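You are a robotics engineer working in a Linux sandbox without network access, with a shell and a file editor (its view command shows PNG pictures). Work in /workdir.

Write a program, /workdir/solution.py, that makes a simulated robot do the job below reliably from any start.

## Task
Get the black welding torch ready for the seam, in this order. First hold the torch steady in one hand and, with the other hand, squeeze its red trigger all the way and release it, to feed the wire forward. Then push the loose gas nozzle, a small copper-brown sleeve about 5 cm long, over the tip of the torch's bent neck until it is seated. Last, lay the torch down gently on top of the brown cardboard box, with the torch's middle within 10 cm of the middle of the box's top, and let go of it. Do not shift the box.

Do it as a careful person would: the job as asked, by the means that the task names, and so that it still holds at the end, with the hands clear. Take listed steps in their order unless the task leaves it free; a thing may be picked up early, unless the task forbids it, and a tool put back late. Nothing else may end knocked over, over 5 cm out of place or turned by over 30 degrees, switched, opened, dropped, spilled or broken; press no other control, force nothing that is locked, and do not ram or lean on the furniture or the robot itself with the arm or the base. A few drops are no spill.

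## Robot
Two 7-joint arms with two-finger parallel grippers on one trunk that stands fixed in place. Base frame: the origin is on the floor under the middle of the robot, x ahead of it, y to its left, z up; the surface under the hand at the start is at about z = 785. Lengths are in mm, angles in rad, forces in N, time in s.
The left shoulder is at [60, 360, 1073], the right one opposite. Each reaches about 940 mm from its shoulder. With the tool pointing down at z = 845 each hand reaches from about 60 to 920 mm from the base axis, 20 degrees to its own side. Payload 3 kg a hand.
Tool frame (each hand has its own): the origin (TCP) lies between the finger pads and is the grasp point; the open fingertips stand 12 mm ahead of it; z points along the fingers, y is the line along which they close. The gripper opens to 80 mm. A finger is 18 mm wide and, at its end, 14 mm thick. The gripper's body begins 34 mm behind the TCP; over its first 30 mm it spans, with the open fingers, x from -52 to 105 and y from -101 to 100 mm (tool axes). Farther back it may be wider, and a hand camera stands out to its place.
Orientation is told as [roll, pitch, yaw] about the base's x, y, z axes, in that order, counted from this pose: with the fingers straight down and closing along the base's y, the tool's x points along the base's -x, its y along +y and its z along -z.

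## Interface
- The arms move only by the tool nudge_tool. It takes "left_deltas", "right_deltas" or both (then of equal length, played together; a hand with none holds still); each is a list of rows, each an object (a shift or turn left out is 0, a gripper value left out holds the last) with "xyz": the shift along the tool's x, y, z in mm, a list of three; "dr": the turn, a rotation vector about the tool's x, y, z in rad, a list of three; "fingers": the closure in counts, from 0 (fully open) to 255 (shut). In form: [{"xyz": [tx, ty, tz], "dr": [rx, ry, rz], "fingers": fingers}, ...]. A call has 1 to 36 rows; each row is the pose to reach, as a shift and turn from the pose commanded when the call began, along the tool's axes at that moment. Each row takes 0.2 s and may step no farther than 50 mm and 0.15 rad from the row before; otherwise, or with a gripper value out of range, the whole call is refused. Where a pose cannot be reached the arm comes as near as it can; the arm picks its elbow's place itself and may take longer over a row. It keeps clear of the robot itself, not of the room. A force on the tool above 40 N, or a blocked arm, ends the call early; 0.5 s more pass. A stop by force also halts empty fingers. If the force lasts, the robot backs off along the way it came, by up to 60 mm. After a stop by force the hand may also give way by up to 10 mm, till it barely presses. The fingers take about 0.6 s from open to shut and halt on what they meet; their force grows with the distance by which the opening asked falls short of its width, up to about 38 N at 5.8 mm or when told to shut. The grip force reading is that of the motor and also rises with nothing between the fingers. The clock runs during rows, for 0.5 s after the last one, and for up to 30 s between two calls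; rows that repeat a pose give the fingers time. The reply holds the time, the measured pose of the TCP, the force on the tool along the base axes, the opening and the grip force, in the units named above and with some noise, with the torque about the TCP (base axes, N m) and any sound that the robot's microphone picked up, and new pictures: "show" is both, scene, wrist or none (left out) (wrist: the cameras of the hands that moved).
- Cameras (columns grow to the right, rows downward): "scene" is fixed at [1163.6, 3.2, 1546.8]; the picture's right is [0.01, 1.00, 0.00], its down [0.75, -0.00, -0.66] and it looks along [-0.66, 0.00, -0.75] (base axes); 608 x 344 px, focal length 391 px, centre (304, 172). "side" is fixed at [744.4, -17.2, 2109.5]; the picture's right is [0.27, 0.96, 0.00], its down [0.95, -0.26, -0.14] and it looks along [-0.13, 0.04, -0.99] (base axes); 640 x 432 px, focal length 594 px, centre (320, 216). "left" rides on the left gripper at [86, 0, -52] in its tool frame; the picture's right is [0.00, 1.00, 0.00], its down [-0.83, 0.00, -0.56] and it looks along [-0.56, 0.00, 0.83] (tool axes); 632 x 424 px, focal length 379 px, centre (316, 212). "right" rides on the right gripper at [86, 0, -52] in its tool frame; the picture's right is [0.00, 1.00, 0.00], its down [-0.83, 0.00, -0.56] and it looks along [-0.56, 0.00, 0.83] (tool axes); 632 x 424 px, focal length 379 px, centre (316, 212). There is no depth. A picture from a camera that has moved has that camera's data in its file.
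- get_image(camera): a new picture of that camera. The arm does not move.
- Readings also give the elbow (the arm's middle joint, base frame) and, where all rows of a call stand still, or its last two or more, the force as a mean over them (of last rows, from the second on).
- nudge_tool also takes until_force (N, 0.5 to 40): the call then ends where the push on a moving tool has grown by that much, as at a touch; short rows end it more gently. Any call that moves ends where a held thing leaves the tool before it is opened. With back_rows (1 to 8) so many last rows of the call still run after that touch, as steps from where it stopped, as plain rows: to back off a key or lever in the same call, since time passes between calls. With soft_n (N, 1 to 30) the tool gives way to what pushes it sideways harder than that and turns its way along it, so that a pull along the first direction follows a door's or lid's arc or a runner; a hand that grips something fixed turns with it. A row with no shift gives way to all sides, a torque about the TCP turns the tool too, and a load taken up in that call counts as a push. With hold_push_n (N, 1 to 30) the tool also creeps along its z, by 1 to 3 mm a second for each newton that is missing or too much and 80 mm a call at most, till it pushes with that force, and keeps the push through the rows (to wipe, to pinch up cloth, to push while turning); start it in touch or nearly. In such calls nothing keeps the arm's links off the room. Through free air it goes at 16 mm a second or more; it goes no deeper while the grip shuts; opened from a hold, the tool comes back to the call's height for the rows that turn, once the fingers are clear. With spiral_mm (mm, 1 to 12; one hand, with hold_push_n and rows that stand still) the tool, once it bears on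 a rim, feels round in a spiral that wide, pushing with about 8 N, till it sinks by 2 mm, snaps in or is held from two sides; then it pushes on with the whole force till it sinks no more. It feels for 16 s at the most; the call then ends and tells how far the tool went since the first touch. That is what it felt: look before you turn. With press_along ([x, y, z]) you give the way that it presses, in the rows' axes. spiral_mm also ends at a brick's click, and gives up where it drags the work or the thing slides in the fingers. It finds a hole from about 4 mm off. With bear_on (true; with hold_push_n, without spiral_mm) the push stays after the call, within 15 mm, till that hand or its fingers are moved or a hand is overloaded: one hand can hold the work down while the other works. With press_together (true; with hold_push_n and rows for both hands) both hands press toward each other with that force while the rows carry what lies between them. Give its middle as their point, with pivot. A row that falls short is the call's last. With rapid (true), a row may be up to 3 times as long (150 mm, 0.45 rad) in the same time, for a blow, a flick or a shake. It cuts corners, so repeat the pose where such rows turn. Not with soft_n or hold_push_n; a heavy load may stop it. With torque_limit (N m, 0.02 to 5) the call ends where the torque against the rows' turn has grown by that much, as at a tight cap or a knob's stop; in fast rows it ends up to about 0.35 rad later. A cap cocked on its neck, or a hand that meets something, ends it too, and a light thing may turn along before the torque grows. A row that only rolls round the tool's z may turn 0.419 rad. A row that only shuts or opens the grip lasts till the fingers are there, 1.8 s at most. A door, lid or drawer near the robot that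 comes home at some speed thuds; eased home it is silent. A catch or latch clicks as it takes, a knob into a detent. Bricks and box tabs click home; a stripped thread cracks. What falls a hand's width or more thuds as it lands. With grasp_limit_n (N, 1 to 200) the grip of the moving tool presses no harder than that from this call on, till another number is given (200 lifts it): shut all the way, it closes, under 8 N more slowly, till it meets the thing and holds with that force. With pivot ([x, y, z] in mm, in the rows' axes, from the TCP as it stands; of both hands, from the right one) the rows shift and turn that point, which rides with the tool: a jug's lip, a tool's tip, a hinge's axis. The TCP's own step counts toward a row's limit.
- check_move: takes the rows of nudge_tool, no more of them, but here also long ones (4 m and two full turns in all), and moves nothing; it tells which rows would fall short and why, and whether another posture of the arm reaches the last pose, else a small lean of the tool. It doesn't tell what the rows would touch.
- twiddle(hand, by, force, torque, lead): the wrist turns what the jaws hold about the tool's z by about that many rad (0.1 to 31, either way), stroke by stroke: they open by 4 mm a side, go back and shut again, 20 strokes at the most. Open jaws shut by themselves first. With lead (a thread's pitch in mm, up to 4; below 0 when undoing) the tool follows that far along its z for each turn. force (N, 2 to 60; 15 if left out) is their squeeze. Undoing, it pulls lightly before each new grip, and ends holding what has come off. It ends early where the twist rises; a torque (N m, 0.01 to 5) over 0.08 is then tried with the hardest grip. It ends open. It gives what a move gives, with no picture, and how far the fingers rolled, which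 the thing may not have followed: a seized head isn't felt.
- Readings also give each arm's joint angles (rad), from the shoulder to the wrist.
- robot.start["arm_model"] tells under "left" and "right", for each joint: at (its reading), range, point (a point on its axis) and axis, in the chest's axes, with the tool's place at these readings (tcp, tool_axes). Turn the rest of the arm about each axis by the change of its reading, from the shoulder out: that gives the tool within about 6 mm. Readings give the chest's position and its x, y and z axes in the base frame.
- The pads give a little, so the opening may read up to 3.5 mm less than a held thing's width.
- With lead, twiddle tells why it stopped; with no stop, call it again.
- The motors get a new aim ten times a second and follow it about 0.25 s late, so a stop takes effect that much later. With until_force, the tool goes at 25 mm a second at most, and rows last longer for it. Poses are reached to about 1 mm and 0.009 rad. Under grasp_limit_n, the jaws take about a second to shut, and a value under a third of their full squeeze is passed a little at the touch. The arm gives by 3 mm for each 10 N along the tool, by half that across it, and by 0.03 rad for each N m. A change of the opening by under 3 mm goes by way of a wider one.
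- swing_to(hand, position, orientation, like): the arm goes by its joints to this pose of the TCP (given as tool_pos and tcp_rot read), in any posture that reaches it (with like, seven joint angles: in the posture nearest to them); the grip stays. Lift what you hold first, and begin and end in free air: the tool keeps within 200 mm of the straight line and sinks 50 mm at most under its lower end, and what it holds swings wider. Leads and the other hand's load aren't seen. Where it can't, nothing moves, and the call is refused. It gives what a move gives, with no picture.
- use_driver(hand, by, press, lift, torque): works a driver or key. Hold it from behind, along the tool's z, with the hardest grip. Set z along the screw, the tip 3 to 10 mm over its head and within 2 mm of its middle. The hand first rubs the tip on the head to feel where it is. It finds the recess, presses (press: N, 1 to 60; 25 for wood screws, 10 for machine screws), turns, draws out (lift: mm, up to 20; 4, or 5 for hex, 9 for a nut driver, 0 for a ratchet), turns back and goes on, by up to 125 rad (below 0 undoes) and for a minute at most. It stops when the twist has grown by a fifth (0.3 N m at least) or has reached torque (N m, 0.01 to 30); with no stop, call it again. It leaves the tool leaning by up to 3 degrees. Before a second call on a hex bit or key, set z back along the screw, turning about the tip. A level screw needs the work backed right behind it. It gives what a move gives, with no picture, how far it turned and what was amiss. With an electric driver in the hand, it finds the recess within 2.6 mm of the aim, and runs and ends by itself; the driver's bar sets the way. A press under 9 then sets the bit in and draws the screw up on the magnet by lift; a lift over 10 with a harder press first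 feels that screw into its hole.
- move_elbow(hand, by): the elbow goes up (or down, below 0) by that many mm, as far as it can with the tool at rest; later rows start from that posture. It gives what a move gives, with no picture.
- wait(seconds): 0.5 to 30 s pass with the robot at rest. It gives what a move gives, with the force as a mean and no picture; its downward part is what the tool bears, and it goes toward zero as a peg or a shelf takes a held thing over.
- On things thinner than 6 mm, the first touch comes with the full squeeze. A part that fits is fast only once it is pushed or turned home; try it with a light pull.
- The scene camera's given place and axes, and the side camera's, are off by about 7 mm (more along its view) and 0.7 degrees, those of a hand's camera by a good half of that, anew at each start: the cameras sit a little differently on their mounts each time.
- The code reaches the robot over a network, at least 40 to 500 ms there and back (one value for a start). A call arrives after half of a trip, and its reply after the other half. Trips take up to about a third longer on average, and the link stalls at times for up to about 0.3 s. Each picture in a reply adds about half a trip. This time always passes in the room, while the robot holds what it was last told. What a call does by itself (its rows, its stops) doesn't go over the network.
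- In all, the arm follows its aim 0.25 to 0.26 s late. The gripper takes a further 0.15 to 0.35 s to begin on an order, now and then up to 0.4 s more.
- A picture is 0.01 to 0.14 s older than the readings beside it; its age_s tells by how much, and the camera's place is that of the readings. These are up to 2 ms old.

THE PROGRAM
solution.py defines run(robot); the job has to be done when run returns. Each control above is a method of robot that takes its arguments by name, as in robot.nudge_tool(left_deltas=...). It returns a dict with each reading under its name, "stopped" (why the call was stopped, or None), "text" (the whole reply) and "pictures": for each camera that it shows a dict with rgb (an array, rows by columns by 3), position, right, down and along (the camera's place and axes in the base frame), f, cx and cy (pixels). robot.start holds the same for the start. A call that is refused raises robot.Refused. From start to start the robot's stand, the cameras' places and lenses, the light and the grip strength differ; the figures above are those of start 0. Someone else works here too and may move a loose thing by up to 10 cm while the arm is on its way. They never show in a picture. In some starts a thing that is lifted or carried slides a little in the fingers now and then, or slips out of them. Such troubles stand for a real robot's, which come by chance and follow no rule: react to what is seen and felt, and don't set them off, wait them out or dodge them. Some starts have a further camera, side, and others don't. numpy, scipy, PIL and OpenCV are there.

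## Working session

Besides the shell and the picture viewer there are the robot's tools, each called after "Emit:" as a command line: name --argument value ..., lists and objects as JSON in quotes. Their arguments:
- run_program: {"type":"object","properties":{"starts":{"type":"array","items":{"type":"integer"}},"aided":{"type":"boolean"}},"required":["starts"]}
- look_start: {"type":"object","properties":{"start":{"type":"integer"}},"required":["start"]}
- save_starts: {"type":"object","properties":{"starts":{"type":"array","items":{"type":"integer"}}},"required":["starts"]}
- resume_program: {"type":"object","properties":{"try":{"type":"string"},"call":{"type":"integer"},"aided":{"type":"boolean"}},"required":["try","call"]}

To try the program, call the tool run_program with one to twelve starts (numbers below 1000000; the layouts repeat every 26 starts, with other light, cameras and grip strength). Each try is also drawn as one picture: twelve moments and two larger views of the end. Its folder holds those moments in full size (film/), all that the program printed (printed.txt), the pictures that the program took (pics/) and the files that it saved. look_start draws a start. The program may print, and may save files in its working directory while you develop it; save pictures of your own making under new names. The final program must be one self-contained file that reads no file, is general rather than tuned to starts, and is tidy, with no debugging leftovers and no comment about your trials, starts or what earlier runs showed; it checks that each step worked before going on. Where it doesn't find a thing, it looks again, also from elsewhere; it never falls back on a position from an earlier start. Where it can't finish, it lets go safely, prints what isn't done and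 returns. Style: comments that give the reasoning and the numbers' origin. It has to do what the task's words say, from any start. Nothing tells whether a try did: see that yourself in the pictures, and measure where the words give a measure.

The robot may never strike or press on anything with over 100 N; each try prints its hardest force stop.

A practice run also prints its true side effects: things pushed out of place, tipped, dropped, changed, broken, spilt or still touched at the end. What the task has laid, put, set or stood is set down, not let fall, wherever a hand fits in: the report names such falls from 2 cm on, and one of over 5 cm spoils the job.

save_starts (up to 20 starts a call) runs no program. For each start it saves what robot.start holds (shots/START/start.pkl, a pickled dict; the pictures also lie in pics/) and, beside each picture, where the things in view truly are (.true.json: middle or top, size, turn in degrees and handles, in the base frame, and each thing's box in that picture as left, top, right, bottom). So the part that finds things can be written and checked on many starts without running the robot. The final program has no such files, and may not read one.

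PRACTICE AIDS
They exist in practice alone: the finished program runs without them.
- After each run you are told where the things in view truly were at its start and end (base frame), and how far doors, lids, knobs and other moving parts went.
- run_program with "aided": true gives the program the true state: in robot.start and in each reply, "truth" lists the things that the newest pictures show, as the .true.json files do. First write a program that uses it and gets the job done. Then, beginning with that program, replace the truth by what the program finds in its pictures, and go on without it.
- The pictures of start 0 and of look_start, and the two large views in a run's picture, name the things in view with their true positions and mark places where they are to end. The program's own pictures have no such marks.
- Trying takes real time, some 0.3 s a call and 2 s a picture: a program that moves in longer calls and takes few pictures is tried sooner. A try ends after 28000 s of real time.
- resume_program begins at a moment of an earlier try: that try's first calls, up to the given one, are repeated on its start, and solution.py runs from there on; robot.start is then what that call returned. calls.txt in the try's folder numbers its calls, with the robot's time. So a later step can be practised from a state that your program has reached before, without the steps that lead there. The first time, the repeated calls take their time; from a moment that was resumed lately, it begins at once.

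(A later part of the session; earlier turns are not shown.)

```bash
cd /workdir; cat dev/p3_*.py
```

```text
# ----------------------------------------------------------------------------- pictures

def ramp(value, low, high):
    return np.clip((value - low) / (high - low), 0, 1)


class View:
    """A picture with its camera.  mount is the correction of the camera's given pose."""

    def __init__(self, picture, mount=np.zeros(6), hidden=()):
        self.picture = picture
        u, _, vt = np.linalg.svd(np.column_stack([picture[k] for k in ("right", "down", "along")]))
        self.given = Pose(np.array(picture["position"], float), u @ vt)
        self.f = picture["f"]
        self.middle = np.array([picture["cx"], picture["cy"]]) - 0.5
        self.height, self.width = picture["rgb"].shape[:2]
        self.set_mount(mount)
        # Logarithms make contrasts independent of the exposure, and taking off the
        # picture's median removes the colour cast.
        self.log = np.log(picture["rgb"].astype(np.float32) + 8)
        self.log -= np.median(self.log[::4, ::4].reshape(-1, 3), 0)
        self.clear = np.ones((self.height, self.width), np.uint8)
        for corners in hidden:
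            pixels, depth = self.project(corners)
            if depth.min() > 5:
                cv2.fillConvexPoly(self.clear, cv2.convexHull(pixels.round().astype(np.int32)), 0)
        self.cache = {}

    def set_mount(self, mount):
        self.camera = self.given * Pose(mount[:3], turn(mount[3:6]))

    def project(self, points):
        seen = self.camera.local(points)
        return self.middle + self.f * seen[..., :2] / np.maximum(seen[..., 2:], 1), seen[..., 2]

    def on_level(self, pixels, z):
        """Where the lines of sight through these pixels meet the level z."""
        rays = np.column_stack([(pixels - self.middle) / self.f, np.ones(len(pixels))]) @ self.camera.R.T
        return self.camera.p + rays * ((z - self.camera.p[2]) / rays[:, 2:])

    def shows(self, pixels, depth):
        u, v = pixels[..., 0], pixels[..., 1]
        inside = (depth > 15) & (u > 2) & (u < self.width - 3) & (v > 2) & (v < self.height - 3)
        return inside & (self.pick(self.clear, pixels) > 0)

    def pick(self, image, pixels):
        u = np.clip(pixels[..., 0] + 0.5, 0, self.width - 1).astype(np.int32)
        v = np.clip(pixels[..., 1] + 0.5, 0, self.height - 1).astype(np.int32)
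        return image[v, u]

    def channels(self, blur):
        """Brightness, red over green and green over blue."""
        red, green, blue = cv2.split(cv2.GaussianBlur(self.log, (0, 0), blur))
        return (red + green + blue) / 3, red - green, green - blue

    def tint(self):
        """High on the nozzle, highlights and all; rust and bare copper are redder."""
        _, red, yellow = self.channels(1.0)
        return np.minimum(yellow - 0.6 * red, 0.12)

    def contrast(self):
        """Three channels for finding edges; colour differences are small, so count more."""
        if "contrast" not in self.cache:
            bright, (_, red, yellow) = self.channels(0.7)[0], self.channels(1.2)
            self.cache["contrast"] = cv2.merge([bright, 2 * red, 2 * yellow])
        return self.cache["contrast"]

    def cues(self, blur=0):
        """Edge direction (as a doubled angle, 2 channels) and how DARK, WARM and RED it is."""
        if 0 not in self.cache:
            du, dv = (cv2.Sobel(self.contrast(), cv2.CV_32F, *d, scale=1 / 8) for d in ((1, 0), (0, 1)))
            a, b = (du * du - dv * dv).sum(2), 2 * (du * dv).sum(2)
            # Steps of over about 4 % a pixel count alike; the table's stains stay below.
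            strength = np.hypot(a, b) + 0.04 ** 2
            bright, red, yellow = self.channels(1.0)
            dark = ramp(-bright, 0.1, 0.4) * (1 - ramp(red, 0.1, 0.2))
            warm = ramp(red + yellow, 0.05, 0.22)
            self.cache[0] = np.dstack([a / strength, b / strength, dark, warm, ramp(red, 0.15, 0.32)])
        if blur not in self.cache:
            soft = np.dstack([cv2.GaussianBlur(c, (0, 0), blur) for c in np.moveaxis(self.cache[0], 2, 0)])
            soft[..., :2] *= np.hypot(1, blur / 1.5)  # gives a line back the height it lost
            self.cache[blur] = soft
        return self.cache[blur]


class Map:
    """A grid of square cells on a level plane; rows run along x, columns along y."""

    def __init__(self, middle, half, cell):
        self.corner, self.cell = np.asarray(middle, float)[:2] - half, cell
        self.size = int(2 * half / cell)

    def to_pixels(self, view, z):
        """The homography from (column, row) to the view's pixels."""
        lens = np.array([[view.f, 0, view.middle[0]], [0, view.f, view.middle[1]], [0, 0, 1]])
        origin = np.append(self.corner, z) - view.camera.p
        return lens @ view.camera.R.T @ np.column_stack([self.cell * Y, self.cell * X, origin])

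    def draw(self, view, image, z):
        """The image laid on the level z, and the cells that the view shows."""
        H, size = self.to_pixels(view, z), (self.size, self.size)
        flags = cv2.INTER_LINEAR | cv2.WARP_INVERSE_MAP
        rows, columns = np.ogrid[:self.size, :self.size]
        seen = cv2.warpPerspective(view.clear.astype(np.float32), H, size, flags=flags) > 0.99
        seen &= H[2, 0] * columns + H[2, 1] * rows + H[2, 2] > 0
        return cv2.warpPerspective(image, H, size, flags=flags, borderMode=cv2.BORDER_REPLICATE), seen

    def place(self, row, column):
        return self.corner + self.cell * np.stack([row, column], -1)


def peaks(score, spacing, count):
    """Rows and columns of the highest local maxima."""
    rows, columns = np.nonzero((score == maximum_filter(score, spacing)) & (score > 0))
    order = np.argsort(-score[rows, columns])[:count]
    return zip(rows[order], columns[order])


def match_stains(first, second, grid, z):
    """Pixel pairs that show the same patch of the table's stains in two views."""
    layers = []
    for view in (first, second):
        image, seen = grid.draw(view, view.log.mean(2), z)
        image = cv2.GaussianBlur(image, (0, 0), 1) - cv2.GaussianBlur(image, (0, 0), 5)
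        layers.append((image, seen))
    (a, seen_a), (b, seen_b) = layers
    half, reach = 14, 16  # in cells: the patch, and how far a camera's error may move it
    size = 2 * (half + reach) + 1
    usable = cv2.erode((seen_a & seen_b).astype(np.uint8), np.ones((size, size), np.uint8), borderValue=0)
    pairs = []
    for row, column in np.argwhere(usable[::20, ::20]) * 20:
        patch = a[row - half:row + half + 1, column - half:column + half + 1]
        field = b[row - half - reach:row + half + reach + 1, column - half - reach:column + half + reach + 1]
        fit = cv2.matchTemplate(field, patch, cv2.TM_CCOEFF_NORMED)
        _, best, _, (i, j) = cv2.minMaxLoc(fit)
        if best < 0.7 or not (0 < i < 2 * reach and 0 < j < 2 * reach):
            continue
        n = fit[j - 1:j + 2, i - 1:i + 2].astype(float)
        cross = (n[2, 2] + n[0, 0] - n[0, 2] - n[2, 0]) / 4
        bend = -np.array([[n[1, 0] + n[1, 2] - 2 * best, cross], [cross, n[0, 1] + n[2, 1] - 2 * best]])
        if np.linalg.eigvalsh(bend)[0] < 0.02:  # a straight edge fixes only one direction
            continue
        fine = np.linalg.solve(bend, [(n[1, 2] - n[1, 0]) / 2, (n[2, 1] - n[0, 1]) / 2])
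        pairs.append([[column, row], [column + i - reach + fine[0], row + j - reach + fine[1]]])
    if not pairs:
        return np.zeros((0, 2)), np.zeros((0, 2))
    pairs = np.array(pairs, float)
    return [cv2.perspectiveTransform(pairs[None, :, k], grid.to_pixels(view, z))[0]
            for k, view in enumerate((first, second))]


def calibrate(views, middle, table):
    """A hand camera's true seat on its mount, and the table's height.

    The seat is off by some 4 mm, far too much for the nozzle.  But the table's stains
    must fall on the same spots from whichever side the hand looks at them, and that
    fixes it to a few tenths of a mm.  Returns (mount, table, the spots that agree).
    """
    grid = Map(middle, 280, 0.8)
    x = np.zeros(7)
    spread = np.array([6, 6, 6, 0.01, 0.01, 0.01, 3])
    for _ in range(2):
        matches = [(a, b, *match_stains(a, b, grid, table + x[6]))
                   for k, a in enumerate(views) for b in views[:k]]

        def misses(x):
            for view in views:
                view.set_mount(x[:6])
            return np.concatenate([(a.on_level(p, table + x[6]) - b.on_level(q, table + x[6]))[:, :2]
                                   for a, b, p, q in matches])

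        for scale in (2.0, 0.3):  # things that stand on the table give false matches
            x = least_squares(lambda x: np.append(misses(x), 0.3 * x / spread), x,
                              x_scale=spread, loss="cauchy", f_scale=scale).x
        agreeing = np.linalg.norm(misses(x), axis=1) < 0.5
    spots = np.concatenate([a.on_level(p, table + x[6]) for a, _, p, _ in matches])
    return x[:6], table + x[6], spots[agreeing]


# ---------------------------------------------------------- fitting a shape to pictures

def project_outline(shape, view, p, R):
    """The outline in a view for many poses: pixels, unit normals, and whether they show."""
    points, runs, shows = shape.outline(np.einsum("ni,nij->nj", view.camera.p - p, R))
    to_base = R.transpose(0, 2, 1)
    pixels, depth = view.project(p[:, None] + points @ to_base)
    run = view.project(p[:, None] + (points + 0.5 * runs) @ to_base)[0] - pixels
    return points, pixels, unit(run[..., ::-1] * [1, -1]), shows & view.shows(pixels, depth)


def likeness(shape, views, p, R, slack):
    """How well each pose fits the views, from 0 to about 1, forgiving slack mm of error.

    Half of it comes from edges that run along the outline, half from each slice having
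    its part's colour.  What a view doesn't show counts as middling.
    """
    total, count = 0.0, len(shape.radius)
    looks = np.minimum(shape.look, RED)
    weight = np.where(shape.look == RED, 2.0, 1.0) * (shape.look != PLAIN)
    for view in views:
        _, pixels, normal, shows = project_outline(shape, view, p, R)
        centres, depth = view.project(p[:, None] + shape.centre @ R.transpose(0, 2, 1))
        distance = np.median(depth.clip(40))
        blur = 2.0 ** np.clip(np.round(np.log2(slack * view.f / distance)), 0, 5)
        cues = view.cues(blur)
        cue = view.pick(cues, pixels)
        nu, nv = normal[..., 0], normal[..., 1]
        edge = np.clip(cue[..., 0] * (nu * nu - nv * nv) + cue[..., 1] * 2 * nu * nv, -0.3, 1)
        edge = np.where(shows, edge, 0.3)
        colour = np.take_along_axis(view.pick(cues, centres), 2 + looks[None, :, None], 2)[..., 0]
        colour = np.where(view.shows(centres, depth), colour, 0.4)
        total += 0.5 * edge[:, :2 * count].mean(1) + 0.5 * colour @ weight / max(weight.sum(), 1)
    return total / len(views)


def vary(pose, pivot, steps):
    """Poses for rows of steps: shifts and turns about a pivot, all in the thing's frame."""
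    R = pose.R @ turn(steps[:, 3:])
    return pose.at(pivot + steps[:, :3]) - R @ pivot, R


def search(shape, views, guess, pivot, spread, slacks, tries=1500):
    """The best-fitting pose within about the spread (3 shifts, 3 turns) of a guess."""
    random = np.random.default_rng(0)
    spread = np.asarray(spread, float)
    reach = np.sqrt(np.mean(np.cross(np.eye(3)[:, None], shape.centre - pivot) ** 2, 1).sum(1))
    steps = random.normal(size=(tries, 6)) * spread
    steps[0] = 0
    for slack in slacks:
        stride = np.minimum(spread, slack * np.append(np.ones(3), 1 / (reach + 1)))
        for scale in (1.5, 0.7):
            score = likeness(shape, views, *vary(guess, pivot, steps), slack)
            score -= 0.004 * np.sum((steps / spread) ** 2, 1)
            best = steps[np.argsort(-score)[:8]]
            steps = np.repeat(best, 30, 0)
            steps += random.normal(size=steps.shape) * stride * scale * (np.arange(240) % 30 > 0)[:, None]
    p, R = vary(guess, pivot, best[:1])
    return Pose(p[0], R[0])


def find_edges(view, pixels, normal, reach):
    """How far along each normal the nearest clear edge lies (pixels), and its strength."""
    offsets = np.arange(-reach - 1, reach + 1.01, 0.5)
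    profile = 0
    for aside in (-1.5, 0, 1.5):
        line = (pixels + aside * normal[:, ::-1] * [1, -1])[:, None] + offsets[:, None] * normal[:, None]
        profile = profile + cv2.remap(view.contrast(), line.astype(np.float32), None, cv2.INTER_LINEAR,
                                      borderMode=cv2.BORDER_REPLICATE) / 3
    step = np.linalg.norm(profile[:, 2:] - profile[:, :-2], axis=2)
    before, here, after = step[:, :-2], step[:, 1:-1], step[:, 2:]
    offsets = offsets[2:-2]
    merit = np.sqrt(here) * ((here >= before) & (here > after)) * np.exp(-(offsets / reach) ** 2)
    at = np.arange(len(pixels)), merit.argmax(1)
    fine = 0.25 * (after[at] - before[at]) / np.maximum(2 * here[at] - before[at] - after[at], 1e-6)
    return offsets[at[1]] + fine, np.where(merit[at] > 0, here[at], 0)


def refine(shape, views, pose, pivot, spread, guess=None):
    """Moves the outline onto the edges, to a fraction of a pixel.

    The spread ties what the views leave open to the guess.  Returns the pose and the
    share of the visible outline that lies within a pixel, or from close by 0.5 mm, of an edge.
    """
    guess = guess or pose
    spread = np.asarray(spread, float)
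    nudges = np.diag([0.1, 0.1, 0.1, 0.001, 0.001, 0.001])
    for reach in (6, 5, 4, 3, 3, 2.5, 2.5):
        p, R = vary(pose, pivot, nudges)
        slopes, misses, weights = [], [], []
        for view in views:
            points, pixels, normal, shows = (a[0] for a in project_outline(shape, view, pose.p[None], pose.R[None]))
            if shows.any():
                points, pixels, normal = points[shows], pixels[shows], normal[shows]
                miss, strength = find_edges(view, pixels, normal, reach)
                moved = view.project(p[:, None] + points @ R.transpose(0, 2, 1))[0] - pixels
                slopes.append(np.sum(moved * normal, -1).T / nudges.diagonal())
                misses.append(miss)
                weights.append(ramp(strength, 0.012, 0.06) * shape.trust[shows])
        if not misses:
            return pose, 0.0
        slopes, misses, weights = map(np.concatenate, (slopes, misses, weights))
        off = np.append(guess.local(pose.at(pivot)) - pivot, turn_of(guess.R.T @ pose.R))
        step = np.zeros(6)
        for _ in range(4):
            # Neighbouring edge points err alike, so together they count as a quarter.
            w = 0.25 * weights / (1 + ((misses - slopes @ step) / (0.35 * reach)) ** 2) ** 2
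            step = np.linalg.solve(slopes.T * w @ slopes + np.diag(spread ** -2),
                                   slopes.T @ (w * misses) - off / spread ** 2)
        p, R = vary(pose, pivot, step[None])
        pose = Pose(p[0], R[0])
    near = max(1, 0.5 * views[0].f / np.linalg.norm(views[0].camera.p - pose.at(pivot)))
    return pose, float(np.mean((abs(misses - slopes @ step) < near) & (weights > 0.03)))
```

```bash
cd /workdir; cat dev/p4_*.py; cat dev/p5_*.py
```

```text
# ------------------------------------------------------------------------ finding things

TRIGGER = np.array([-19.0, 25.3, 0.0])  # its middle, in the torch's frame
TORCH_AXIS_HEIGHT = 19.0                # over what it lies on
# How far a lying torch may be rolled.  On the table it lies level, and a fit that was free
# to roll would settle on the neck's shadow; on the carton its neck overhangs and sinks.
LEVEL, OVERHANGING = 0.02, 0.2
BENCH = (np.array([700.0, 0.0]), 520)   # the middle and half the side of all that is searched


def best_of(shape, views, poses, slack, count):
    p, R = (np.array(column) for column in zip(*poses))
    return [poses[k] for k in np.argsort(-likeness(shape, views, p, R, slack))[:count]]


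def rate(shape, views, pose):
    return float(likeness(shape, views, pose.p[None], pose.R[None], 1)[0])


def find_torch(views, ground, roll):
    """The torch lying on a level: every red spot is tried as its trigger, in all headings."""
    poses = []
    for view in views:
        red = view.cues(2)[..., 4] * view.clear
        spots = np.array([(u, v) for v, u in peaks(red - 0.2, 25, 5)], float).reshape(-1, 2)
        for spot in view.on_level(spots, ground + TORCH_AXIS_HEIGHT):
            for yaw in np.radians(np.arange(0, 360, 8)):
                for roll in (0, np.pi):
                    R = turn(yaw * Z) @ turn(roll * X)
                    poses += [Pose(spot - R @ (TRIGGER + slide * X), R) for slide in (-15, 0, 15)]
    if not poses:
        return None, 0.0
    fits = [fit_lying_torch(views, pose, roll) for pose in best_of(TORCH, views, poses, 8, 3)]
    return max(fits, key=lambda fit: fit[1])


def fit_lying_torch(views, guess, roll):
    pose = search(TORCH, views, guess, np.zeros(3), [10, 10, 2, roll, 0.03, 0.08], (8, 4, 2), 600)
    pose, _ = refine(TORCH, views, pose, np.zeros(3), [5, 5, 1.5, roll / 2, 0.02, 0.1], guess)
    return pose, rate(TORCH, views, pose)


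def find_carton(views, table):
    """The carton's top: the one large patch that is yellowish from all sides."""
    grid, top = Map(*BENCH, 4), table + CARTON_HEIGHT
    total, count = 0.0, 1e-3
    for view in views:
        yellow, seen = grid.draw(view, ramp(view.channels(2)[2], 0.06, 0.16), top)
        total, count = total + yellow * seen, count + seen
    side = int(2 * CARTON_HALF / grid.cell)
    share = cv2.blur(np.float32(total / count), (side, side), borderType=cv2.BORDER_CONSTANT)
    guess = Pose(np.append(grid.place(*np.unravel_index(share.argmax(), share.shape)), top), np.eye(3))
    pose = search(CARTON, views, guess, np.zeros(3), [20, 20, 0.5, 0.002, 0.002, 0.4], (8, 4, 2))
    pose, on_edges = refine(CARTON, views, pose, np.zeros(3), [5, 5, 2, 0.005, 0.005, 0.1])
    return pose, on_edges if share.max() > 0.2 else 0.0


def find_standing_nozzle(views, table):
    """From above the nozzle is a black hole in a bright ring, 53 mm over the table."""
    grid, top = Map(*BENCH, 1), table + NOZZLE_LENGTH
    poses = []
    for view in views:
        bright, seen = grid.draw(view, view.channels(0.5)[0], top)
        ring = cv2.dilate(bright, np.ones((3, 3), np.uint8))
        rim = np.min([np.roll(ring, np.round(6.5 * np.array([np.cos(a), np.sin(a)])).astype(int), (0, 1))
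                      for a in np.radians(np.arange(0, 360, 45))], 0)
        depth = (rim - cv2.dilate(bright, np.ones((4, 4), np.uint8))) * seen
        poses += [Pose(np.append(grid.place(*at), top), DOWN) for at in peaks(depth - 0.15, 15, 4)]
    if not poses:
        return None, 0.0
    fits = []
    for guess in best_of(NOZZLE, views, poses, 1, 3):
        pose, on_edges = refine(NOZZLE, views, guess, np.zeros(3), [3, 3, 1, 0.005, 0.005, 0.005])
        fits.append((pose, on_edges))
    return max(fits, key=lambda fit: fit[1])


def lying_nozzle(middle, yaw):
    R = axes(level(yaw), Z)
    return Pose(middle - R @ NOZZLE_MIDDLE, R)


def find_lying_nozzle(views, table, torch):
    """On its side the nozzle is a short bar, yellower than what lies all around it.

    Its highlights run along it like false outlines, so the colour has to place it first.
    """
    grid, height = Map(*BENCH, 2), table + NOZZLE_RADIUS
    layers = [grid.draw(view, view.tint(), height) for view in views]
    tint, seen = np.mean([layer[0] for layer in layers], 0), np.all([layer[1] for layer in layers], 0)
    rows, columns = np.mgrid[-18:19, -18:19] * grid.cell
    yaws, scores = np.radians(np.arange(0, 180, 7.5)), []
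    for yaw in yaws:
        along, across = rows * np.cos(yaw) + columns * np.sin(yaw), columns * np.cos(yaw) - rows * np.sin(yaw)
        patches = [ramp(long - abs(along - a), -1, 1) * ramp(wide - abs(across - b), -1, 1)
                   for a, b, long, wide in ((0, 0, 26, 8.5), (0, 13, 24, 3), (0, -13, 24, 3), (31, 0, 3, 7), (-31, 0, 3, 7))]
        inside, *around = (cv2.filter2D(tint, -1, patch / patch.sum()) for patch in patches)
        scores.append(inside - np.sort(around, 0)[2:].mean(0))  # something may lie against one side
    seen = cv2.erode(seen.astype(np.uint8), np.ones((25, 25), np.uint8))
    neck, fits = torch.at(TORCH.centre)[:, :2], [(None, 0.0)]
    for at in peaks((np.max(scores, 0) - 0.012) * seen, 15, 4):
        spot = grid.place(*at)
        if np.linalg.norm(neck - spot, axis=1).min() > 7:
            yaw = yaws[np.argmax([score[at] for score in scores])]
            fits.append(fit_lying_nozzle(views, lying_nozzle(np.append(spot, height), yaw)))
    return max(fits, key=lambda fit: fit[1])


def fit_lying_nozzle(views, guess):
    """From several starts, and both ways round, since the ends differ by only 3.5 mm in width."""
    starts = [guess.turned((half_turn + yaw) * Z, guess.at(NOZZLE_MIDDLE)).shifted(aside * guess.R[:, 1])
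              for half_turn in (0, np.pi) for yaw, aside in ((0, 0), (0.06, 0), (-0.06, 0), (0, 1.5), (0, -1.5))]
    return max((refine(NOZZLE, views, start, NOZZLE_MIDDLE, [1, 3, 3, 0.1, 0.01, 0.001]) for start in starts),
               key=lambda fit: fit[1])


def nozzle_on(torch, s):
    """The nozzle on the tip's axis, with its mouth at s."""
    return Pose(torch.at(tip_line(s + NOZZLE_LENGTH)), axes(-torch.R @ TIP_AXIS, Z))


def mouth_at(torch, nozzle):
    """Where along the tip's axis the nozzle's mouth is."""
    return (torch.local(nozzle.at(NOZZLE_LENGTH * Z)) - KNEE) @ TIP_AXIS


def stands_out(views, p, R):
    """How much yellower the nozzle's outline is inside than just outside, for many poses.

    Only its narrow half counts: over the other half even a bare tip is of yellow brass.
    """
    centres, beyond = (p[:, None] + np.arange(*span)[:, None] * R[:, None, :, 2] for span in ((1, 24, 2), (-5, 0, 2)))
    steps = []
    for view in views:
        tint = view.tint()
        aside = unit(np.cross(R[:, None, :, 2], centres - view.camera.p))

        def mean(points):
            pixels, depth = view.project(points)
            return np.where(view.shows(pixels, depth), view.pick(tint, pixels), 0.02).mean(1)

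        sides = [(mean(centres + 6 * way), mean(centres + 11 * way), mean(beyond + 4 * way[:, :3]),
                  mean(centres[:, :3] + 4 * way[:, :3])) for way in (aside, -aside)]
        steps.append(np.min([(2 * (inside - outside) + end - past) / 3 for inside, outside, past, end in sides], 0))
    return np.mean(steps, 0)


def find_nozzle_on_tip(views, torch):
    """Seated, stuck part of the way, or hanging loosely from the tip's thin end.  None if the tip is bare."""
    random, seated = np.random.default_rng(0), nozzle_on(torch, COLLAR)
    steps = random.normal(size=(6000, 6)) * [4, 2.5, 0, 0.03, 0.05, 0]
    steps[:, 2] = -random.uniform(-4, TIP_END - COLLAR - 4, len(steps))
    score = stands_out(views, *vary(seated, NOZZLE_LENGTH * Z, steps))
    steps = np.repeat(steps[np.argsort(-score)[:10]], 100, 0) + random.normal(size=(1000, 6)) * [1, 1, 1, 0.01, 0.01, 0]
    score = stands_out(views, *vary(seated, NOZZLE_LENGTH * Z, steps))
    p, R = vary(seated, NOZZLE_LENGTH * Z, steps[np.argsort(-score)[:10]].mean(0, keepdims=True))
    pose, on_edges = refine(NOZZLE, views, Pose(p[0], R[0]), NOZZLE_MIDDLE, [1, 1, 2, 0.02, 0.02, 0.001])
    say('on tip', mouth_at(torch, Pose(p[0], R[0])), mouth_at(torch, pose), 'score', float(score.max() * 100), on_edges)
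    return pose if score.max() > 0.025 else None  # a bare tip reaches 0.01, the nozzle about 0.06


# ----------------------------------------------------------------------------- the hands

CAMERA_AT = np.array([86.4, 0.0, -51.8])      # a hand's camera, in its tool frame
CAMERA_ALONG = np.array([-0.563, 0.0, 0.827])
OPEN, SHUT = 0, 255


def box_points(low, high):
    lines = [np.linspace(a, b, 2 + int((b - a) / 12)) for a, b in zip(low, high)]
    return np.stack(np.meshgrid(*lines), -1).reshape(-1, 3)


# The hand without its fingers, in the tool frame: the gripper's body, the lug opposite
# the camera, the camera and the wrist.  The task gives the extents, pictures the rest.
HAND_BODY = np.vstack([
    box_points([-26, -101, -100], [26, 101, -34]),
    box_points([-52, -17, -72], [-22, 17, -34]),
    CAMERA_AT + box_points([-16, -18, -22], [16, 18, 4]) @ axes(CAMERA_ALONG, X).T,
    [55 * level(angle) - back * Z for back in range(110, 250, 20) for angle in np.radians(range(0, 360, 15))]])


def finger_corners(width):
    """The corners of the two fingers, which thicken toward the body, with 2 mm to spare."""
    return np.array([[[x, side * (width / 2 + y), z] for x in (-11, 11)
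                      for y, z in ((-2, 14), (16, 14), (-2, -34), (32, -34))] for side in (1, -1)])


def finger_points(width):
    one = box_points([-9, width / 2, -34], [9, width / 2 + 14, 12])
    return np.vstack([one, one * [1, -1, 1]])


def closure(width):
    """The fingers' counts for an opening; 80 mm are 255 counts."""
    return int(np.clip(round(255 * (1 - width / 80)), OPEN, SHUT))


def tool_axes(yaw, pitch=0.0, roll=0.0):
    """A positive pitch raises the camera's side of the hand."""
    return turn(yaw * Z) @ turn(pitch * Y) @ turn(roll * X) @ DOWN


def yaw_and_lean(R):
    """Splits tool axes into a turn about the vertical and a lean in the turned frame."""
    _, _, z, w = Rotation.from_matrix(R @ DOWN).as_quat()
    yaw = 2 * np.arctan2(z, w)
    return yaw, turn_of(turn(-yaw * Z) @ R @ DOWN)


def aim_camera(target, distance, R):
    """The tool's pose that has the target in the middle of the hand camera's picture."""
    return Pose(np.asarray(target, float) - R @ (CAMERA_AT + distance * CAMERA_ALONG), R)


class Hand:
    """One arm with its gripper and camera.  Both hands share the dict of latest readings."""

    def __init__(self, robot, readings, name, side, least_yaw):
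        self.robot, self.readings, self.name, self.side = robot, readings, name, side
        self.least_yaw = least_yaw  # the wrist's range: from here on for one full turn
        self.yaw = wrap(yaw_and_lean(self.pose.R)[0])
        self.posture = list(self.reading("joint angles"))
        self.mount = np.zeros(6)
        self.taken_at = None  # the tool's pose where it took what it holds
        self.heard = ""       # the sounds during this hand's calls

    def reading(self, what):
        return self.readings[f"{self.name}_{what}"]

    @property
    def pose(self):
        R = Rotation.from_euler("xyz", self.reading("tcp_rot")).as_matrix() @ DOWN
        return Pose(np.array(self.reading("tool_pos"), float), R)

    @property
    def width(self):
        return self.reading("gripper_width")

    def play(self, rows, **options):
        """One call of nudge_tool.  Returns why it stopped early, or None."""
        reply = self.robot.nudge_tool(**{f"{self.name}_deltas": rows}, **options)
        self.readings.update(reply)
        self.heard += reply["text"].partition("heard:")[2].partition("\n")[0]
        self.yaw += wrap(yaw_and_lean(self.pose.R)[0] - self.yaw)
        return reply["stopped"]

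    def way(self, goal):
        """The pose at each share of the way to a goal, and the angle turned on it.

        Yaw and lean change evenly, each by itself, so that a level gripper stays level,
        and a large yaw goes the way round that the wrist allows.
        """
        start = self.pose
        (_, lean), (goal_yaw, goal_lean) = yaw_and_lean(start.R), yaw_and_lean(goal.R)
        yaw, by = self.yaw, wrap(goal_yaw - self.yaw)
        if abs(by) > 0.6:
            by = self.least_yaw + (goal_yaw - self.least_yaw) % (2 * np.pi) - yaw

        def pose_at(share):
            R = turn((yaw + share * by) * Z) @ turn(lean + share * (goal_lean - lean)) @ DOWN
            return Pose(start.p + share * (goal.p - start.p), R)

        turns = [turn_of(pose_at(share).R.T @ pose_at(share + 0.1).R) for share in (0, 0.45, 0.9)]
        return pose_at, 10 * np.linalg.norm(turns, axis=1).max()

    def move(self, goal, step=40, swing=0.12, fingers=None, **options):
        """Goes straight to a pose, step mm and swing rad a row.  Returns why it stopped, or None."""
        pose_at, angle = self.way(goal)
        length = max(np.linalg.norm(goal.p - self.pose.p) / step, angle / swing, 0.1)
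        legs = int(np.ceil(length / 24))  # no call then turns by as much as half a turn
        count = int(np.ceil(length / legs)) + (length > 1)
        strides = np.minimum(np.minimum(np.arange(count) + 1, count - np.arange(count)), 2)  # soft at both ends
        shares = np.append(np.cumsum(strides) / strides.sum(), 1)
        for leg in range(legs):
            ways = [pose_at(leg / legs).inverse() * pose_at((leg + share) / legs) for share in shares]
            rows = [{"xyz": way.p.tolist(), "dr": turn_of(way.R).tolist()} for way in ways]
            if fingers is not None:
                rows = [dict(row, fingers=fingers) for row in rows]
            stopped = self.play(rows, **options)
            if stopped or self.gap(pose_at((leg + 1) / legs)) > 25:
                return stopped
        return None

    def gap(self, goal):
        """How far the tool is from a pose; a turn counts by its way at 100 mm."""
        way = self.pose.inverse() * goal
        return np.linalg.norm(way.p) + 100 * np.linalg.norm(turn_of(way.R))

    def go(self, goal, within=15.0, **options):
        """Like move, but it must arrive.  Long moves end 1 to 3 mm off; short ones mend that."""
        for _ in range(3):
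            stopped = self.move(goal, **options)
            if stopped:
                raise Trouble(stopped)
            if self.gap(goal) < within:
                return
        if self.gap(goal) > max(within, 5):
            raise Trouble(f"the {self.name} hand does not reach {goal.p.round()}")

    def park(self):
        """Goes aside, high over the table, and takes up the first posture again.

        On long ways the arm lets its elbow drift down and outward, till a joint is at its end.
        """
        place = np.array([540.0, 400.0 * self.side, 1050.0])
        if self.gap(Pose(place, DOWN)) > 15 or self.width < 70:
            self.move(Pose(place, DOWN), fingers=OPEN)
        if self.pose.p[2] < place[2] - 60:
            raise Trouble(f"the {self.name} hand does not get clear of the table")
        if np.abs(np.subtract(self.reading("joint angles"), self.posture)).max() > 0.6:
            self.readings.update(self.robot.swing_to(hand=self.name, position=place.tolist(),
                                                     orientation=[0, 0, 0], like=self.posture))
            self.yaw = wrap(yaw_and_lean(self.pose.R)[0])
            say('swung', self.name, self.reading('joint angles'), self.pose.p)

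    def grip(self, fingers):
        self.play([{"fingers": fingers}] * 2)
        return self.width

    def force(self):
        """The force on the tool at rest, as a mean."""
        self.play([{}] * 4)
        return np.array(self.reading("mean force"), float)

    def look(self, pose=None, **options):
        """A picture with the arm at rest, so that its age of up to 0.14 s does no harm."""
        if pose is not None:
            self.go(pose, **options)
        self.play([{}] * 2, show="wrist")
        return View(self.readings["pictures"][self.name], self.mount, self.pose.at(finger_corners(self.width)))
```

```bash
cd /workdir; sed -n 1,330p dev/p6_*.py
```

```text
# ------------------------------------------------------------------------------- the job

TABLE = 785.0  # the task's figure; the survey measures it
# Where each hand surveys the bench, and from where: distance, yaw, pitch, roll, and the
# shift of the aim.  The wide spread of yaws and tilts is what pins down a camera's seat.
SURVEY_MIDDLE = {"left": np.array([600.0, 190.0, TABLE]), "right": np.array([560.0, -110.0, TABLE])}
SURVEY_VIEWS = [(400, 0.0, 0.55, 0.0, 0, 0), (288, -1.29, -0.2, 0.2, 60, -80), (286, 1.3, -0.2, -0.19, 31, 80)]
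SURVEY_LAST = {"left": (398, -0.64, 0.7, 0.45, -60, -78), "right": (420, -0.15, -0.1, 0.0, 160, 0)}
# Aims for a search of the bench: x from the table's edge, y toward the hand's own side.
SWEEP = [(120, 200), (120, 0), (280, 200), (120, 400), (280, 400), (280, 0), (120, -180)]

TORCH_MIDDLE = np.array([4.0, 33.0, 0.0])  # of the box round the torch, in its frame
BALANCE = -66.0                # the torch balances here on its x, with the cable hanging from it
# For the trigger both hands come from above.  Leaning apart by 15 degrees each, they
# clear each other from 83 mm on, and their cameras still clear the neck and the cable.
APART = np.radians(15)
HOLD_AT = -108.0
TIP_HEADING = np.radians(130)  # for the nozzle; more would bring the tip to the table's edge, less strain the cable
WAITING = 138.0                # for the mouth, on the tip's axis: beyond the 3 to 4 cm of fed wire
SEATED = COLLAR + 4            # a mouth seen nearer than this is against the collar
NOZZLE_GRIP = 18.0             # from the narrow end, where the taper ends
# On the carton the torch gets the heading to which the stiff cable would turn it anyway.
# The point of its frame that comes over the top's middle leaves the torch's middle 50 mm
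# from there and its balance 45 mm inside the edge, with the cable short of the bracket.
CARTON_HEADING, OVER_MIDDLE = np.radians(80), np.array([-14.0, -14.0, 0.0])


class Lost(Trouble):
    """A search of the whole bench did not show a thing."""


def over(direction, camera):
    """Tool axes for a grasp from above across a rod, with the camera toward one end."""
    return axes(direction * direction[2] - Z, camera * direction)


def opening_at(at):
    """For the handle 6 mm to spare on each side, for the thinner neck 8."""
    return 48 if at < 0 else 30


def face(torch):
    """Which side of a lying torch is up: +1 if its neck bends to the left, else -1."""
    return np.sign(torch.R[2, 2])


def lying_torch(point, at, angle, up):
    """The level torch with this heading that has a point of its own frame at a place."""
    R = axes(up * Z, level(angle))
    return Pose(at - R @ point, R)


def flat(torch, point):
    """The torch made level about a point of its own frame."""
    return lying_torch(point, torch.at(point), heading(torch.R[:, 0]), face(torch))


def standing(nozzle):
    return abs(nozzle.R[2, 2]) > 0.9


def before_fingertips(slant):
    """The nozzle's pose in the tool's frame with its narrow end against the fingertips' upper edges."""
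    return Pose(np.array([9.0, 0.0, 12.0]), axes(turn(slant * Y) @ Z, X))


def on_tip(torch, held, s):
    """The left tool's pose that has the nozzle on the tip's axis, with its mouth at s."""
    return nozzle_on(torch, s) * held.inverse()


class Job:
    def __init__(self, robot):
        readings = dict(robot.start)
        self.left = Hand(robot, readings, "left", 1, np.radians(-200))
        self.right = Hand(robot, readings, "right", -1, np.radians(-115))
        self.table = self.edge = None
        self.torch = self.nozzle = self.carton = None  # their poses, where last seen
        self.mouth = np.inf  # how far out on the tip's axis the nozzle's mouth was last seen
        self.surveys = 0
        self.wire_fed = self.nozzle_offered = False

    def next_step(self):
        """Looks how things stand, which also checks the step before.  None when all is done."""
        if self.table is None:
            return self.survey
        self.seek_carton()
        self.seek_torch()
        if self.nozzle_offered and self.ground(self.torch) == self.table:
            self.right.park()
            self.see_mouth(self.two_views(self.left, self.torch.at(tip_line(75)), 240), self.torch)
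        if self.mouth < SEATED:
            return None if self.on_carton() else self.lay_on_carton
        if not self.workable(self.torch, 1):
            return self.lay_out
        return self.fit_nozzle if self.wire_fed else self.feed_wire

    def not_done(self):
        steps = [("feeding the wire", self.wire_fed), ("seating the nozzle", self.mouth < SEATED),
                 ("laying the torch on the box", False)]
        return ", ".join(name for name, done in steps if not done)

    # ---- looking

    def survey(self):
        """Calibrates both hand cameras, and finds the table's height and its near edge."""
        self.park()
        found, elsewhere = [], 30 * self.surveys * level(2.0 * self.surveys)
        self.surveys += 1
        for hand in (self.left, self.right):
            middle, side = SURVEY_MIDDLE[hand.name] + elsewhere, hand.side
            views = [hand.look(aim_camera(middle + [dx, dy * side, 0], distance, tool_axes(yaw * side, pitch, roll * side)))
                     for distance, yaw, pitch, roll, dx, dy in SURVEY_VIEWS + [SURVEY_LAST[hand.name]]]
            hand.mount, table, spots = calibrate(views, middle, TABLE)
            say('mount', hand.mount * [1, 1, 1, 1000, 1000, 1000], table, len(spots))
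            if len(spots) < 150:
                raise Trouble(f"the {hand.name} camera finds too little on the table to go by")
            found.append((table, np.sort(spots[:, 0])[2]))
            if hand is self.left:
                self.nozzle, _ = find_standing_nozzle(views, table)
                hand.park()
        self.table, self.edge = found[0][0], min(edge for _, edge in found)
        self.carton, _ = find_carton(views, self.table)
        self.torch, _ = find_torch(views, self.table, LEVEL)
        say('survey', self.table, self.edge, self.nozzle and self.nozzle.p, self.carton.p, self.torch and self.torch.p)

    def two_views(self, hand, aim, distance):
        """From the shoulder's side, and the more slanted the farther off the aim is."""
        away = aim - [60, 360 * hand.side, 0]
        slant = np.clip((np.linalg.norm(away[:2]) - 650) / 600, 0, 0.45)
        views = []
        for aside, pitch in ((-0.5, 0.3), (0.5, 0.0)):
            pose = aim_camera(aim, distance, tool_axes(heading(away) / 2 + aside * hand.side, pitch - slant))
            pose = pose.shifted(max(self.table + 150 - pose.p[2], 0) * Z)  # over the carton, with the torch on it
            stopped = hand.move(pose, fingers=OPEN)  # any pose near it will do
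            if stopped:
                raise Trouble(stopped)
            views.append(hand.look())
        return views

    def seek(self, hand, what, find, least, last, middle, distance):
        """Looks where a thing was last seen, then all over the bench.

        A thing at the rim of a picture is easily misjudged, so it counts as found only
        where the camera was aimed at its middle.
        """
        aims = [np.array([self.edge + x, y * hand.side, self.table]) for x, y in SWEEP]
        if last:
            aims = [last.at(middle)] + sorted(aims, key=lambda aim: np.linalg.norm(aim - last.p))
        for aim in aims:
            for _ in range(3):
                aim[0] = np.clip(aim[0], self.edge, self.edge + 380)  # the bench ends at a frame
                pose, sure = find(self.two_views(hand, aim, distance))
                say('seek', what, pose and pose.p, pose and eul(pose.R), sure)
                if sure < 0.85 * least:
                    break
                if np.linalg.norm(pose.at(middle)[:2] - aim[:2]) < 50:
                    if sure >= least:
                        return pose
                    break
                aim = pose.at(middle)
        raise Lost(f"the {what} is not to be seen")

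    def seek_carton(self):
        self.carton = self.seek(self.right, "carton", lambda views: find_carton(views, self.table), 0.55,
                                self.carton, -CARTON_HEIGHT * Z, 420)

    def seek_torch(self):
        def find(views):
            fits = [find_torch(views, self.table, LEVEL)]
            if self.mouth < SEATED:
                fits.append(find_torch(views, self.carton.p[2], OVERHANGING))
            return max(fits, key=lambda fit: fit[1])

        self.torch = self.seek(self.right, "torch", find, 0.48, self.torch, np.array([15.0, 15.0, -15.0]), 330)

    def seek_nozzle(self):
        def find(views):
            upright = find_standing_nozzle(views, self.table)
            return upright if upright[1] > 0.8 else max(
                upright, find_lying_nozzle(views, self.table, self.torch), key=lambda fit: fit[1])

        self.nozzle = self.seek(self.left, "nozzle", find, 0.75, self.nozzle, NOZZLE_MIDDLE, 250)

    def see_mouth(self, views, torch):
        """Notes whether the nozzle is on the tip, and how far."""
        nozzle = find_nozzle_on_tip(views, torch)
        self.mouth = mouth_at(torch, nozzle) if nozzle else np.inf
        self.nozzle = nozzle or self.nozzle

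    def measure_held_torch(self, held):
        """The torch can turn in the fingers, mostly about the line along which they close.

        Returns its pose in the right tool's frame, and the left camera's views.
        """
        guess, grip = self.right.pose * held, held.inverse().p
        aim = guess.at([60, 20, 0])
        yaw = heading(aim - [400, 500, 0])  # from the left arm's side of the bench
        views = [self.left.look(aim_camera(aim, 320, tool_axes(yaw + aside, -0.4))) for aside in (0.35, -0.35)]
        pose = search(TORCH, views, guess, grip, [8, 1.5, 3, 0.06, 0.2, 0.03], (8, 4, 2))
        pose, _ = refine(TORCH, views, pose, grip, [8, 2, 3, 0.06, 0.15, 0.03])
        sure = rate(TORCH, views, pose)
        say('held', (guess.inverse() * pose).at(grip) - grip, eul(guess.R.T @ pose.R), sure)
        if sure < 0.42:
            raise Trouble("the torch is not to be seen in the hand")
        return self.right.pose.inverse() * pose, views

    # ---- keeping clear

    def room(self, points, *things):
        """The least distance of points from the carton and from things given as (shape, pose)."""
        beyond = abs(self.carton.local(points) + CARTON_HEIGHT / 2 * Z) - [CARTON_HALF, CARTON_HALF, CARTON_HEIGHT / 2]
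        gaps = [np.linalg.norm(np.maximum(beyond, 0), axis=1) + np.minimum(beyond.max(1), 0)]
        gaps += [cdist(points, pose.at(shape.centre)) - shape.radius for shape, pose in things if pose]
        return min(gap.min() for gap in gaps)

    def ground(self, torch):
        """The level on which the torch lies."""
        return self.carton.p[2] if torch.p[2] > self.carton.p[2] else self.table

    def park(self):
        for hand in sorted((self.left, self.right), key=lambda hand: -hand.pose.p[2]):
            hand.park()

    # ---- taking and putting down

    def take(self, hand, grasp, opening, widths, what):
        """From just over a grasp: down with a light touch, and shut on a thing of known width."""
        hand.go(grasp.shifted(-22 * grasp.R[:, 2]), step=15, fingers=closure(opening), within=2, until_force=8)
        if hand.move(grasp, step=5, until_force=6) and hand.gap(grasp) > 4:
            raise Trouble(f"the {hand.name} hand met something on its way to the {what}")
        if not widths[0] < hand.grip(SHUT) < widths[1]:
            raise Trouble(f"the {hand.name} hand shut to {hand.width} mm, which is not the {what}")
        hand.taken_at = hand.pose

    def release(self, hand):
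        """Opens by 16 mm, draws the fingers back along themselves, and rises."""
        hand.grip(closure(hand.width + 16))
        hand.taken_at = None
        hand.move(hand.pose.shifted(-30 * hand.pose.R[:, 2]), step=10)
        hand.move(hand.pose.shifted(100 * Z), step=30)

    def touch_down(self, hand, goal):
        """Lowers what a hand holds till it rests, which should be at the goal."""
        if not hand.move(goal.shifted(12 * Z), step=10, until_force=8):
            hand.move(hand.pose.shifted((goal.p[2] - 8 - hand.pose.p[2]) * Z), step=2, until_force=5)
        say('touch', hand.pose.p - goal.p)

    def let_go(self):
        """Puts back whatever the hands hold, and takes them out of the way."""
        for hand in (self.left, self.right):
            place = hand.taken_at
            try:
                if place and hand.width > 5:
                    if hand is self.left:
                        self.carry(place)
                    else:
                        height = max(place.p[2] + 20, hand.pose.p[2])
                        hand.move(Pose(np.append(place.p[:2], height), place.R), step=15, swing=0.08)
                    self.touch_down(hand, place)
            except Trouble as trouble:
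                print(f"While putting back: {trouble}")
            if hand.pose.p[2] < (self.table or TABLE) + 200:
                self.release(hand)
            hand.taken_at = None
            hand.park()

    def across(self, torch, at, back=0.0, wanted=5.0):
        """A grasp across the torch, and the room that it leaves.

        It leans sideways no more than it takes to keep the wide gripper off the carton.
        """
        along, fingers, options = torch.R[:, 0], finger_points(opening_at(at)), []
        ground = self.ground(torch)
        for lean in np.radians(sorted(range(-20, 21, 2), key=abs)):
            grasp = Pose(torch.at(at * X), turn(lean * along) @ over(along, -1) @ turn(-back * Y))
            grasp = grasp.shifted(max(ground + 2.5 - grasp.at(fingers)[:, 2].min(), 0) * Z)
            options.append((grasp, self.room(grasp.at(np.vstack([HAND_BODY, fingers])))))
            if options[-1][1] >= wanted or ground > self.table:
                break
        return max(options, key=lambda option: option[1])

    def take_torch(self, at=BALANCE, back=0.0):
        """With the right hand, by the handle or the neck.  Returns the torch's pose in the tool's frame."""
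        grasp, room = self.across(self.torch, at, back)
        if room < 1:
            raise Trouble("there is no room for the hand at the torch")
        # A last look before the grasp: someone may have moved the torch meanwhile.
        view = self.right.look(grasp.shifted(-100 * grasp.R[:, 2]), fingers=OPEN)
        seen, sure = fit_lying_torch([view], self.torch, LEVEL)
        say('check', self.torch.local(seen.p), eul(self.torch.R.T @ seen.R), sure, 'room', room, self.right.reading('joint angles'))
        if sure < 0.42 or np.linalg.norm(seen.p - self.torch.p) > 8:
            raise Trouble("the torch is no longer where it was")
        self.take(self.right, grasp, opening_at(at), (31, 40) if at < 0 else (10.5, 16), "torch")
        return self.right.pose.inverse() * self.torch

    def carry_torch(self, held, goal):
        """To 45 mm over the goal.  Returns how the torch then sits in the hand, and the views that show it."""
        right = self.right
        above = (goal * held.inverse()).shifted(45 * Z)
        height = max(right.pose.p[2] + 45 * (right.gap(right.taken_at) < 5), above.p[2])
        right.go(Pose(np.append(right.pose.p[:2], height), right.pose.R), step=10)
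        right.go(Pose(np.append(above.p[:2], height), above.R), step=20, swing=0.08)
        return self.measure_held_torch(held)

    def set_torch_down(self, held, goal):
        self.left.park()
        tool = goal * held.inverse()
        # If the nose has sunk in the fingers, the camera would touch first; the table then levels the torch.
        excess = max(np.arcsin(-tool.R[2, 0]) - APART - 0.03, 0)
        self.touch_down(self.right, Pose(tool.p, tool.R @ turn(excess * Y)))
        if self.right.pose.p[2] > tool.p[2] + 25:
            raise Trouble("the torch met something on its way down")
        self.torch = goal
        self.release(self.right)

    # ---- before the first two steps: where both hands can work on the torch

    def workable(self, torch, spare):
        """Whether the tip points to the left arm, the cable rests on the table and the right hand has room.

        With the handle's rear less than 100 mm from the edge the cable's loop slides off,
        and its weight then rolls the torch harder (0.27 N m) than a grasp on the neck holds.
        """
        rear, tip = torch.at([-180 * X, tip_line(TIP_END)])
        return (rear[0] > self.edge + 95 + 2 * spare and tip[0] > self.edge + 50 + 2 * spare
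                and abs(wrap(heading(torch.R @ TIP_AXIS) - TIP_HEADING)) < 0.6 and abs(torch.R[2, 2]) > 0.9
                and abs(torch.p[2] - self.table - TORCH_AXIS_HEIGHT) < 8
                and all(self.across(torch, at, 0, spare)[1] >= spare for at in (HOLD_AT, BALANCE, 70, 85)))
```

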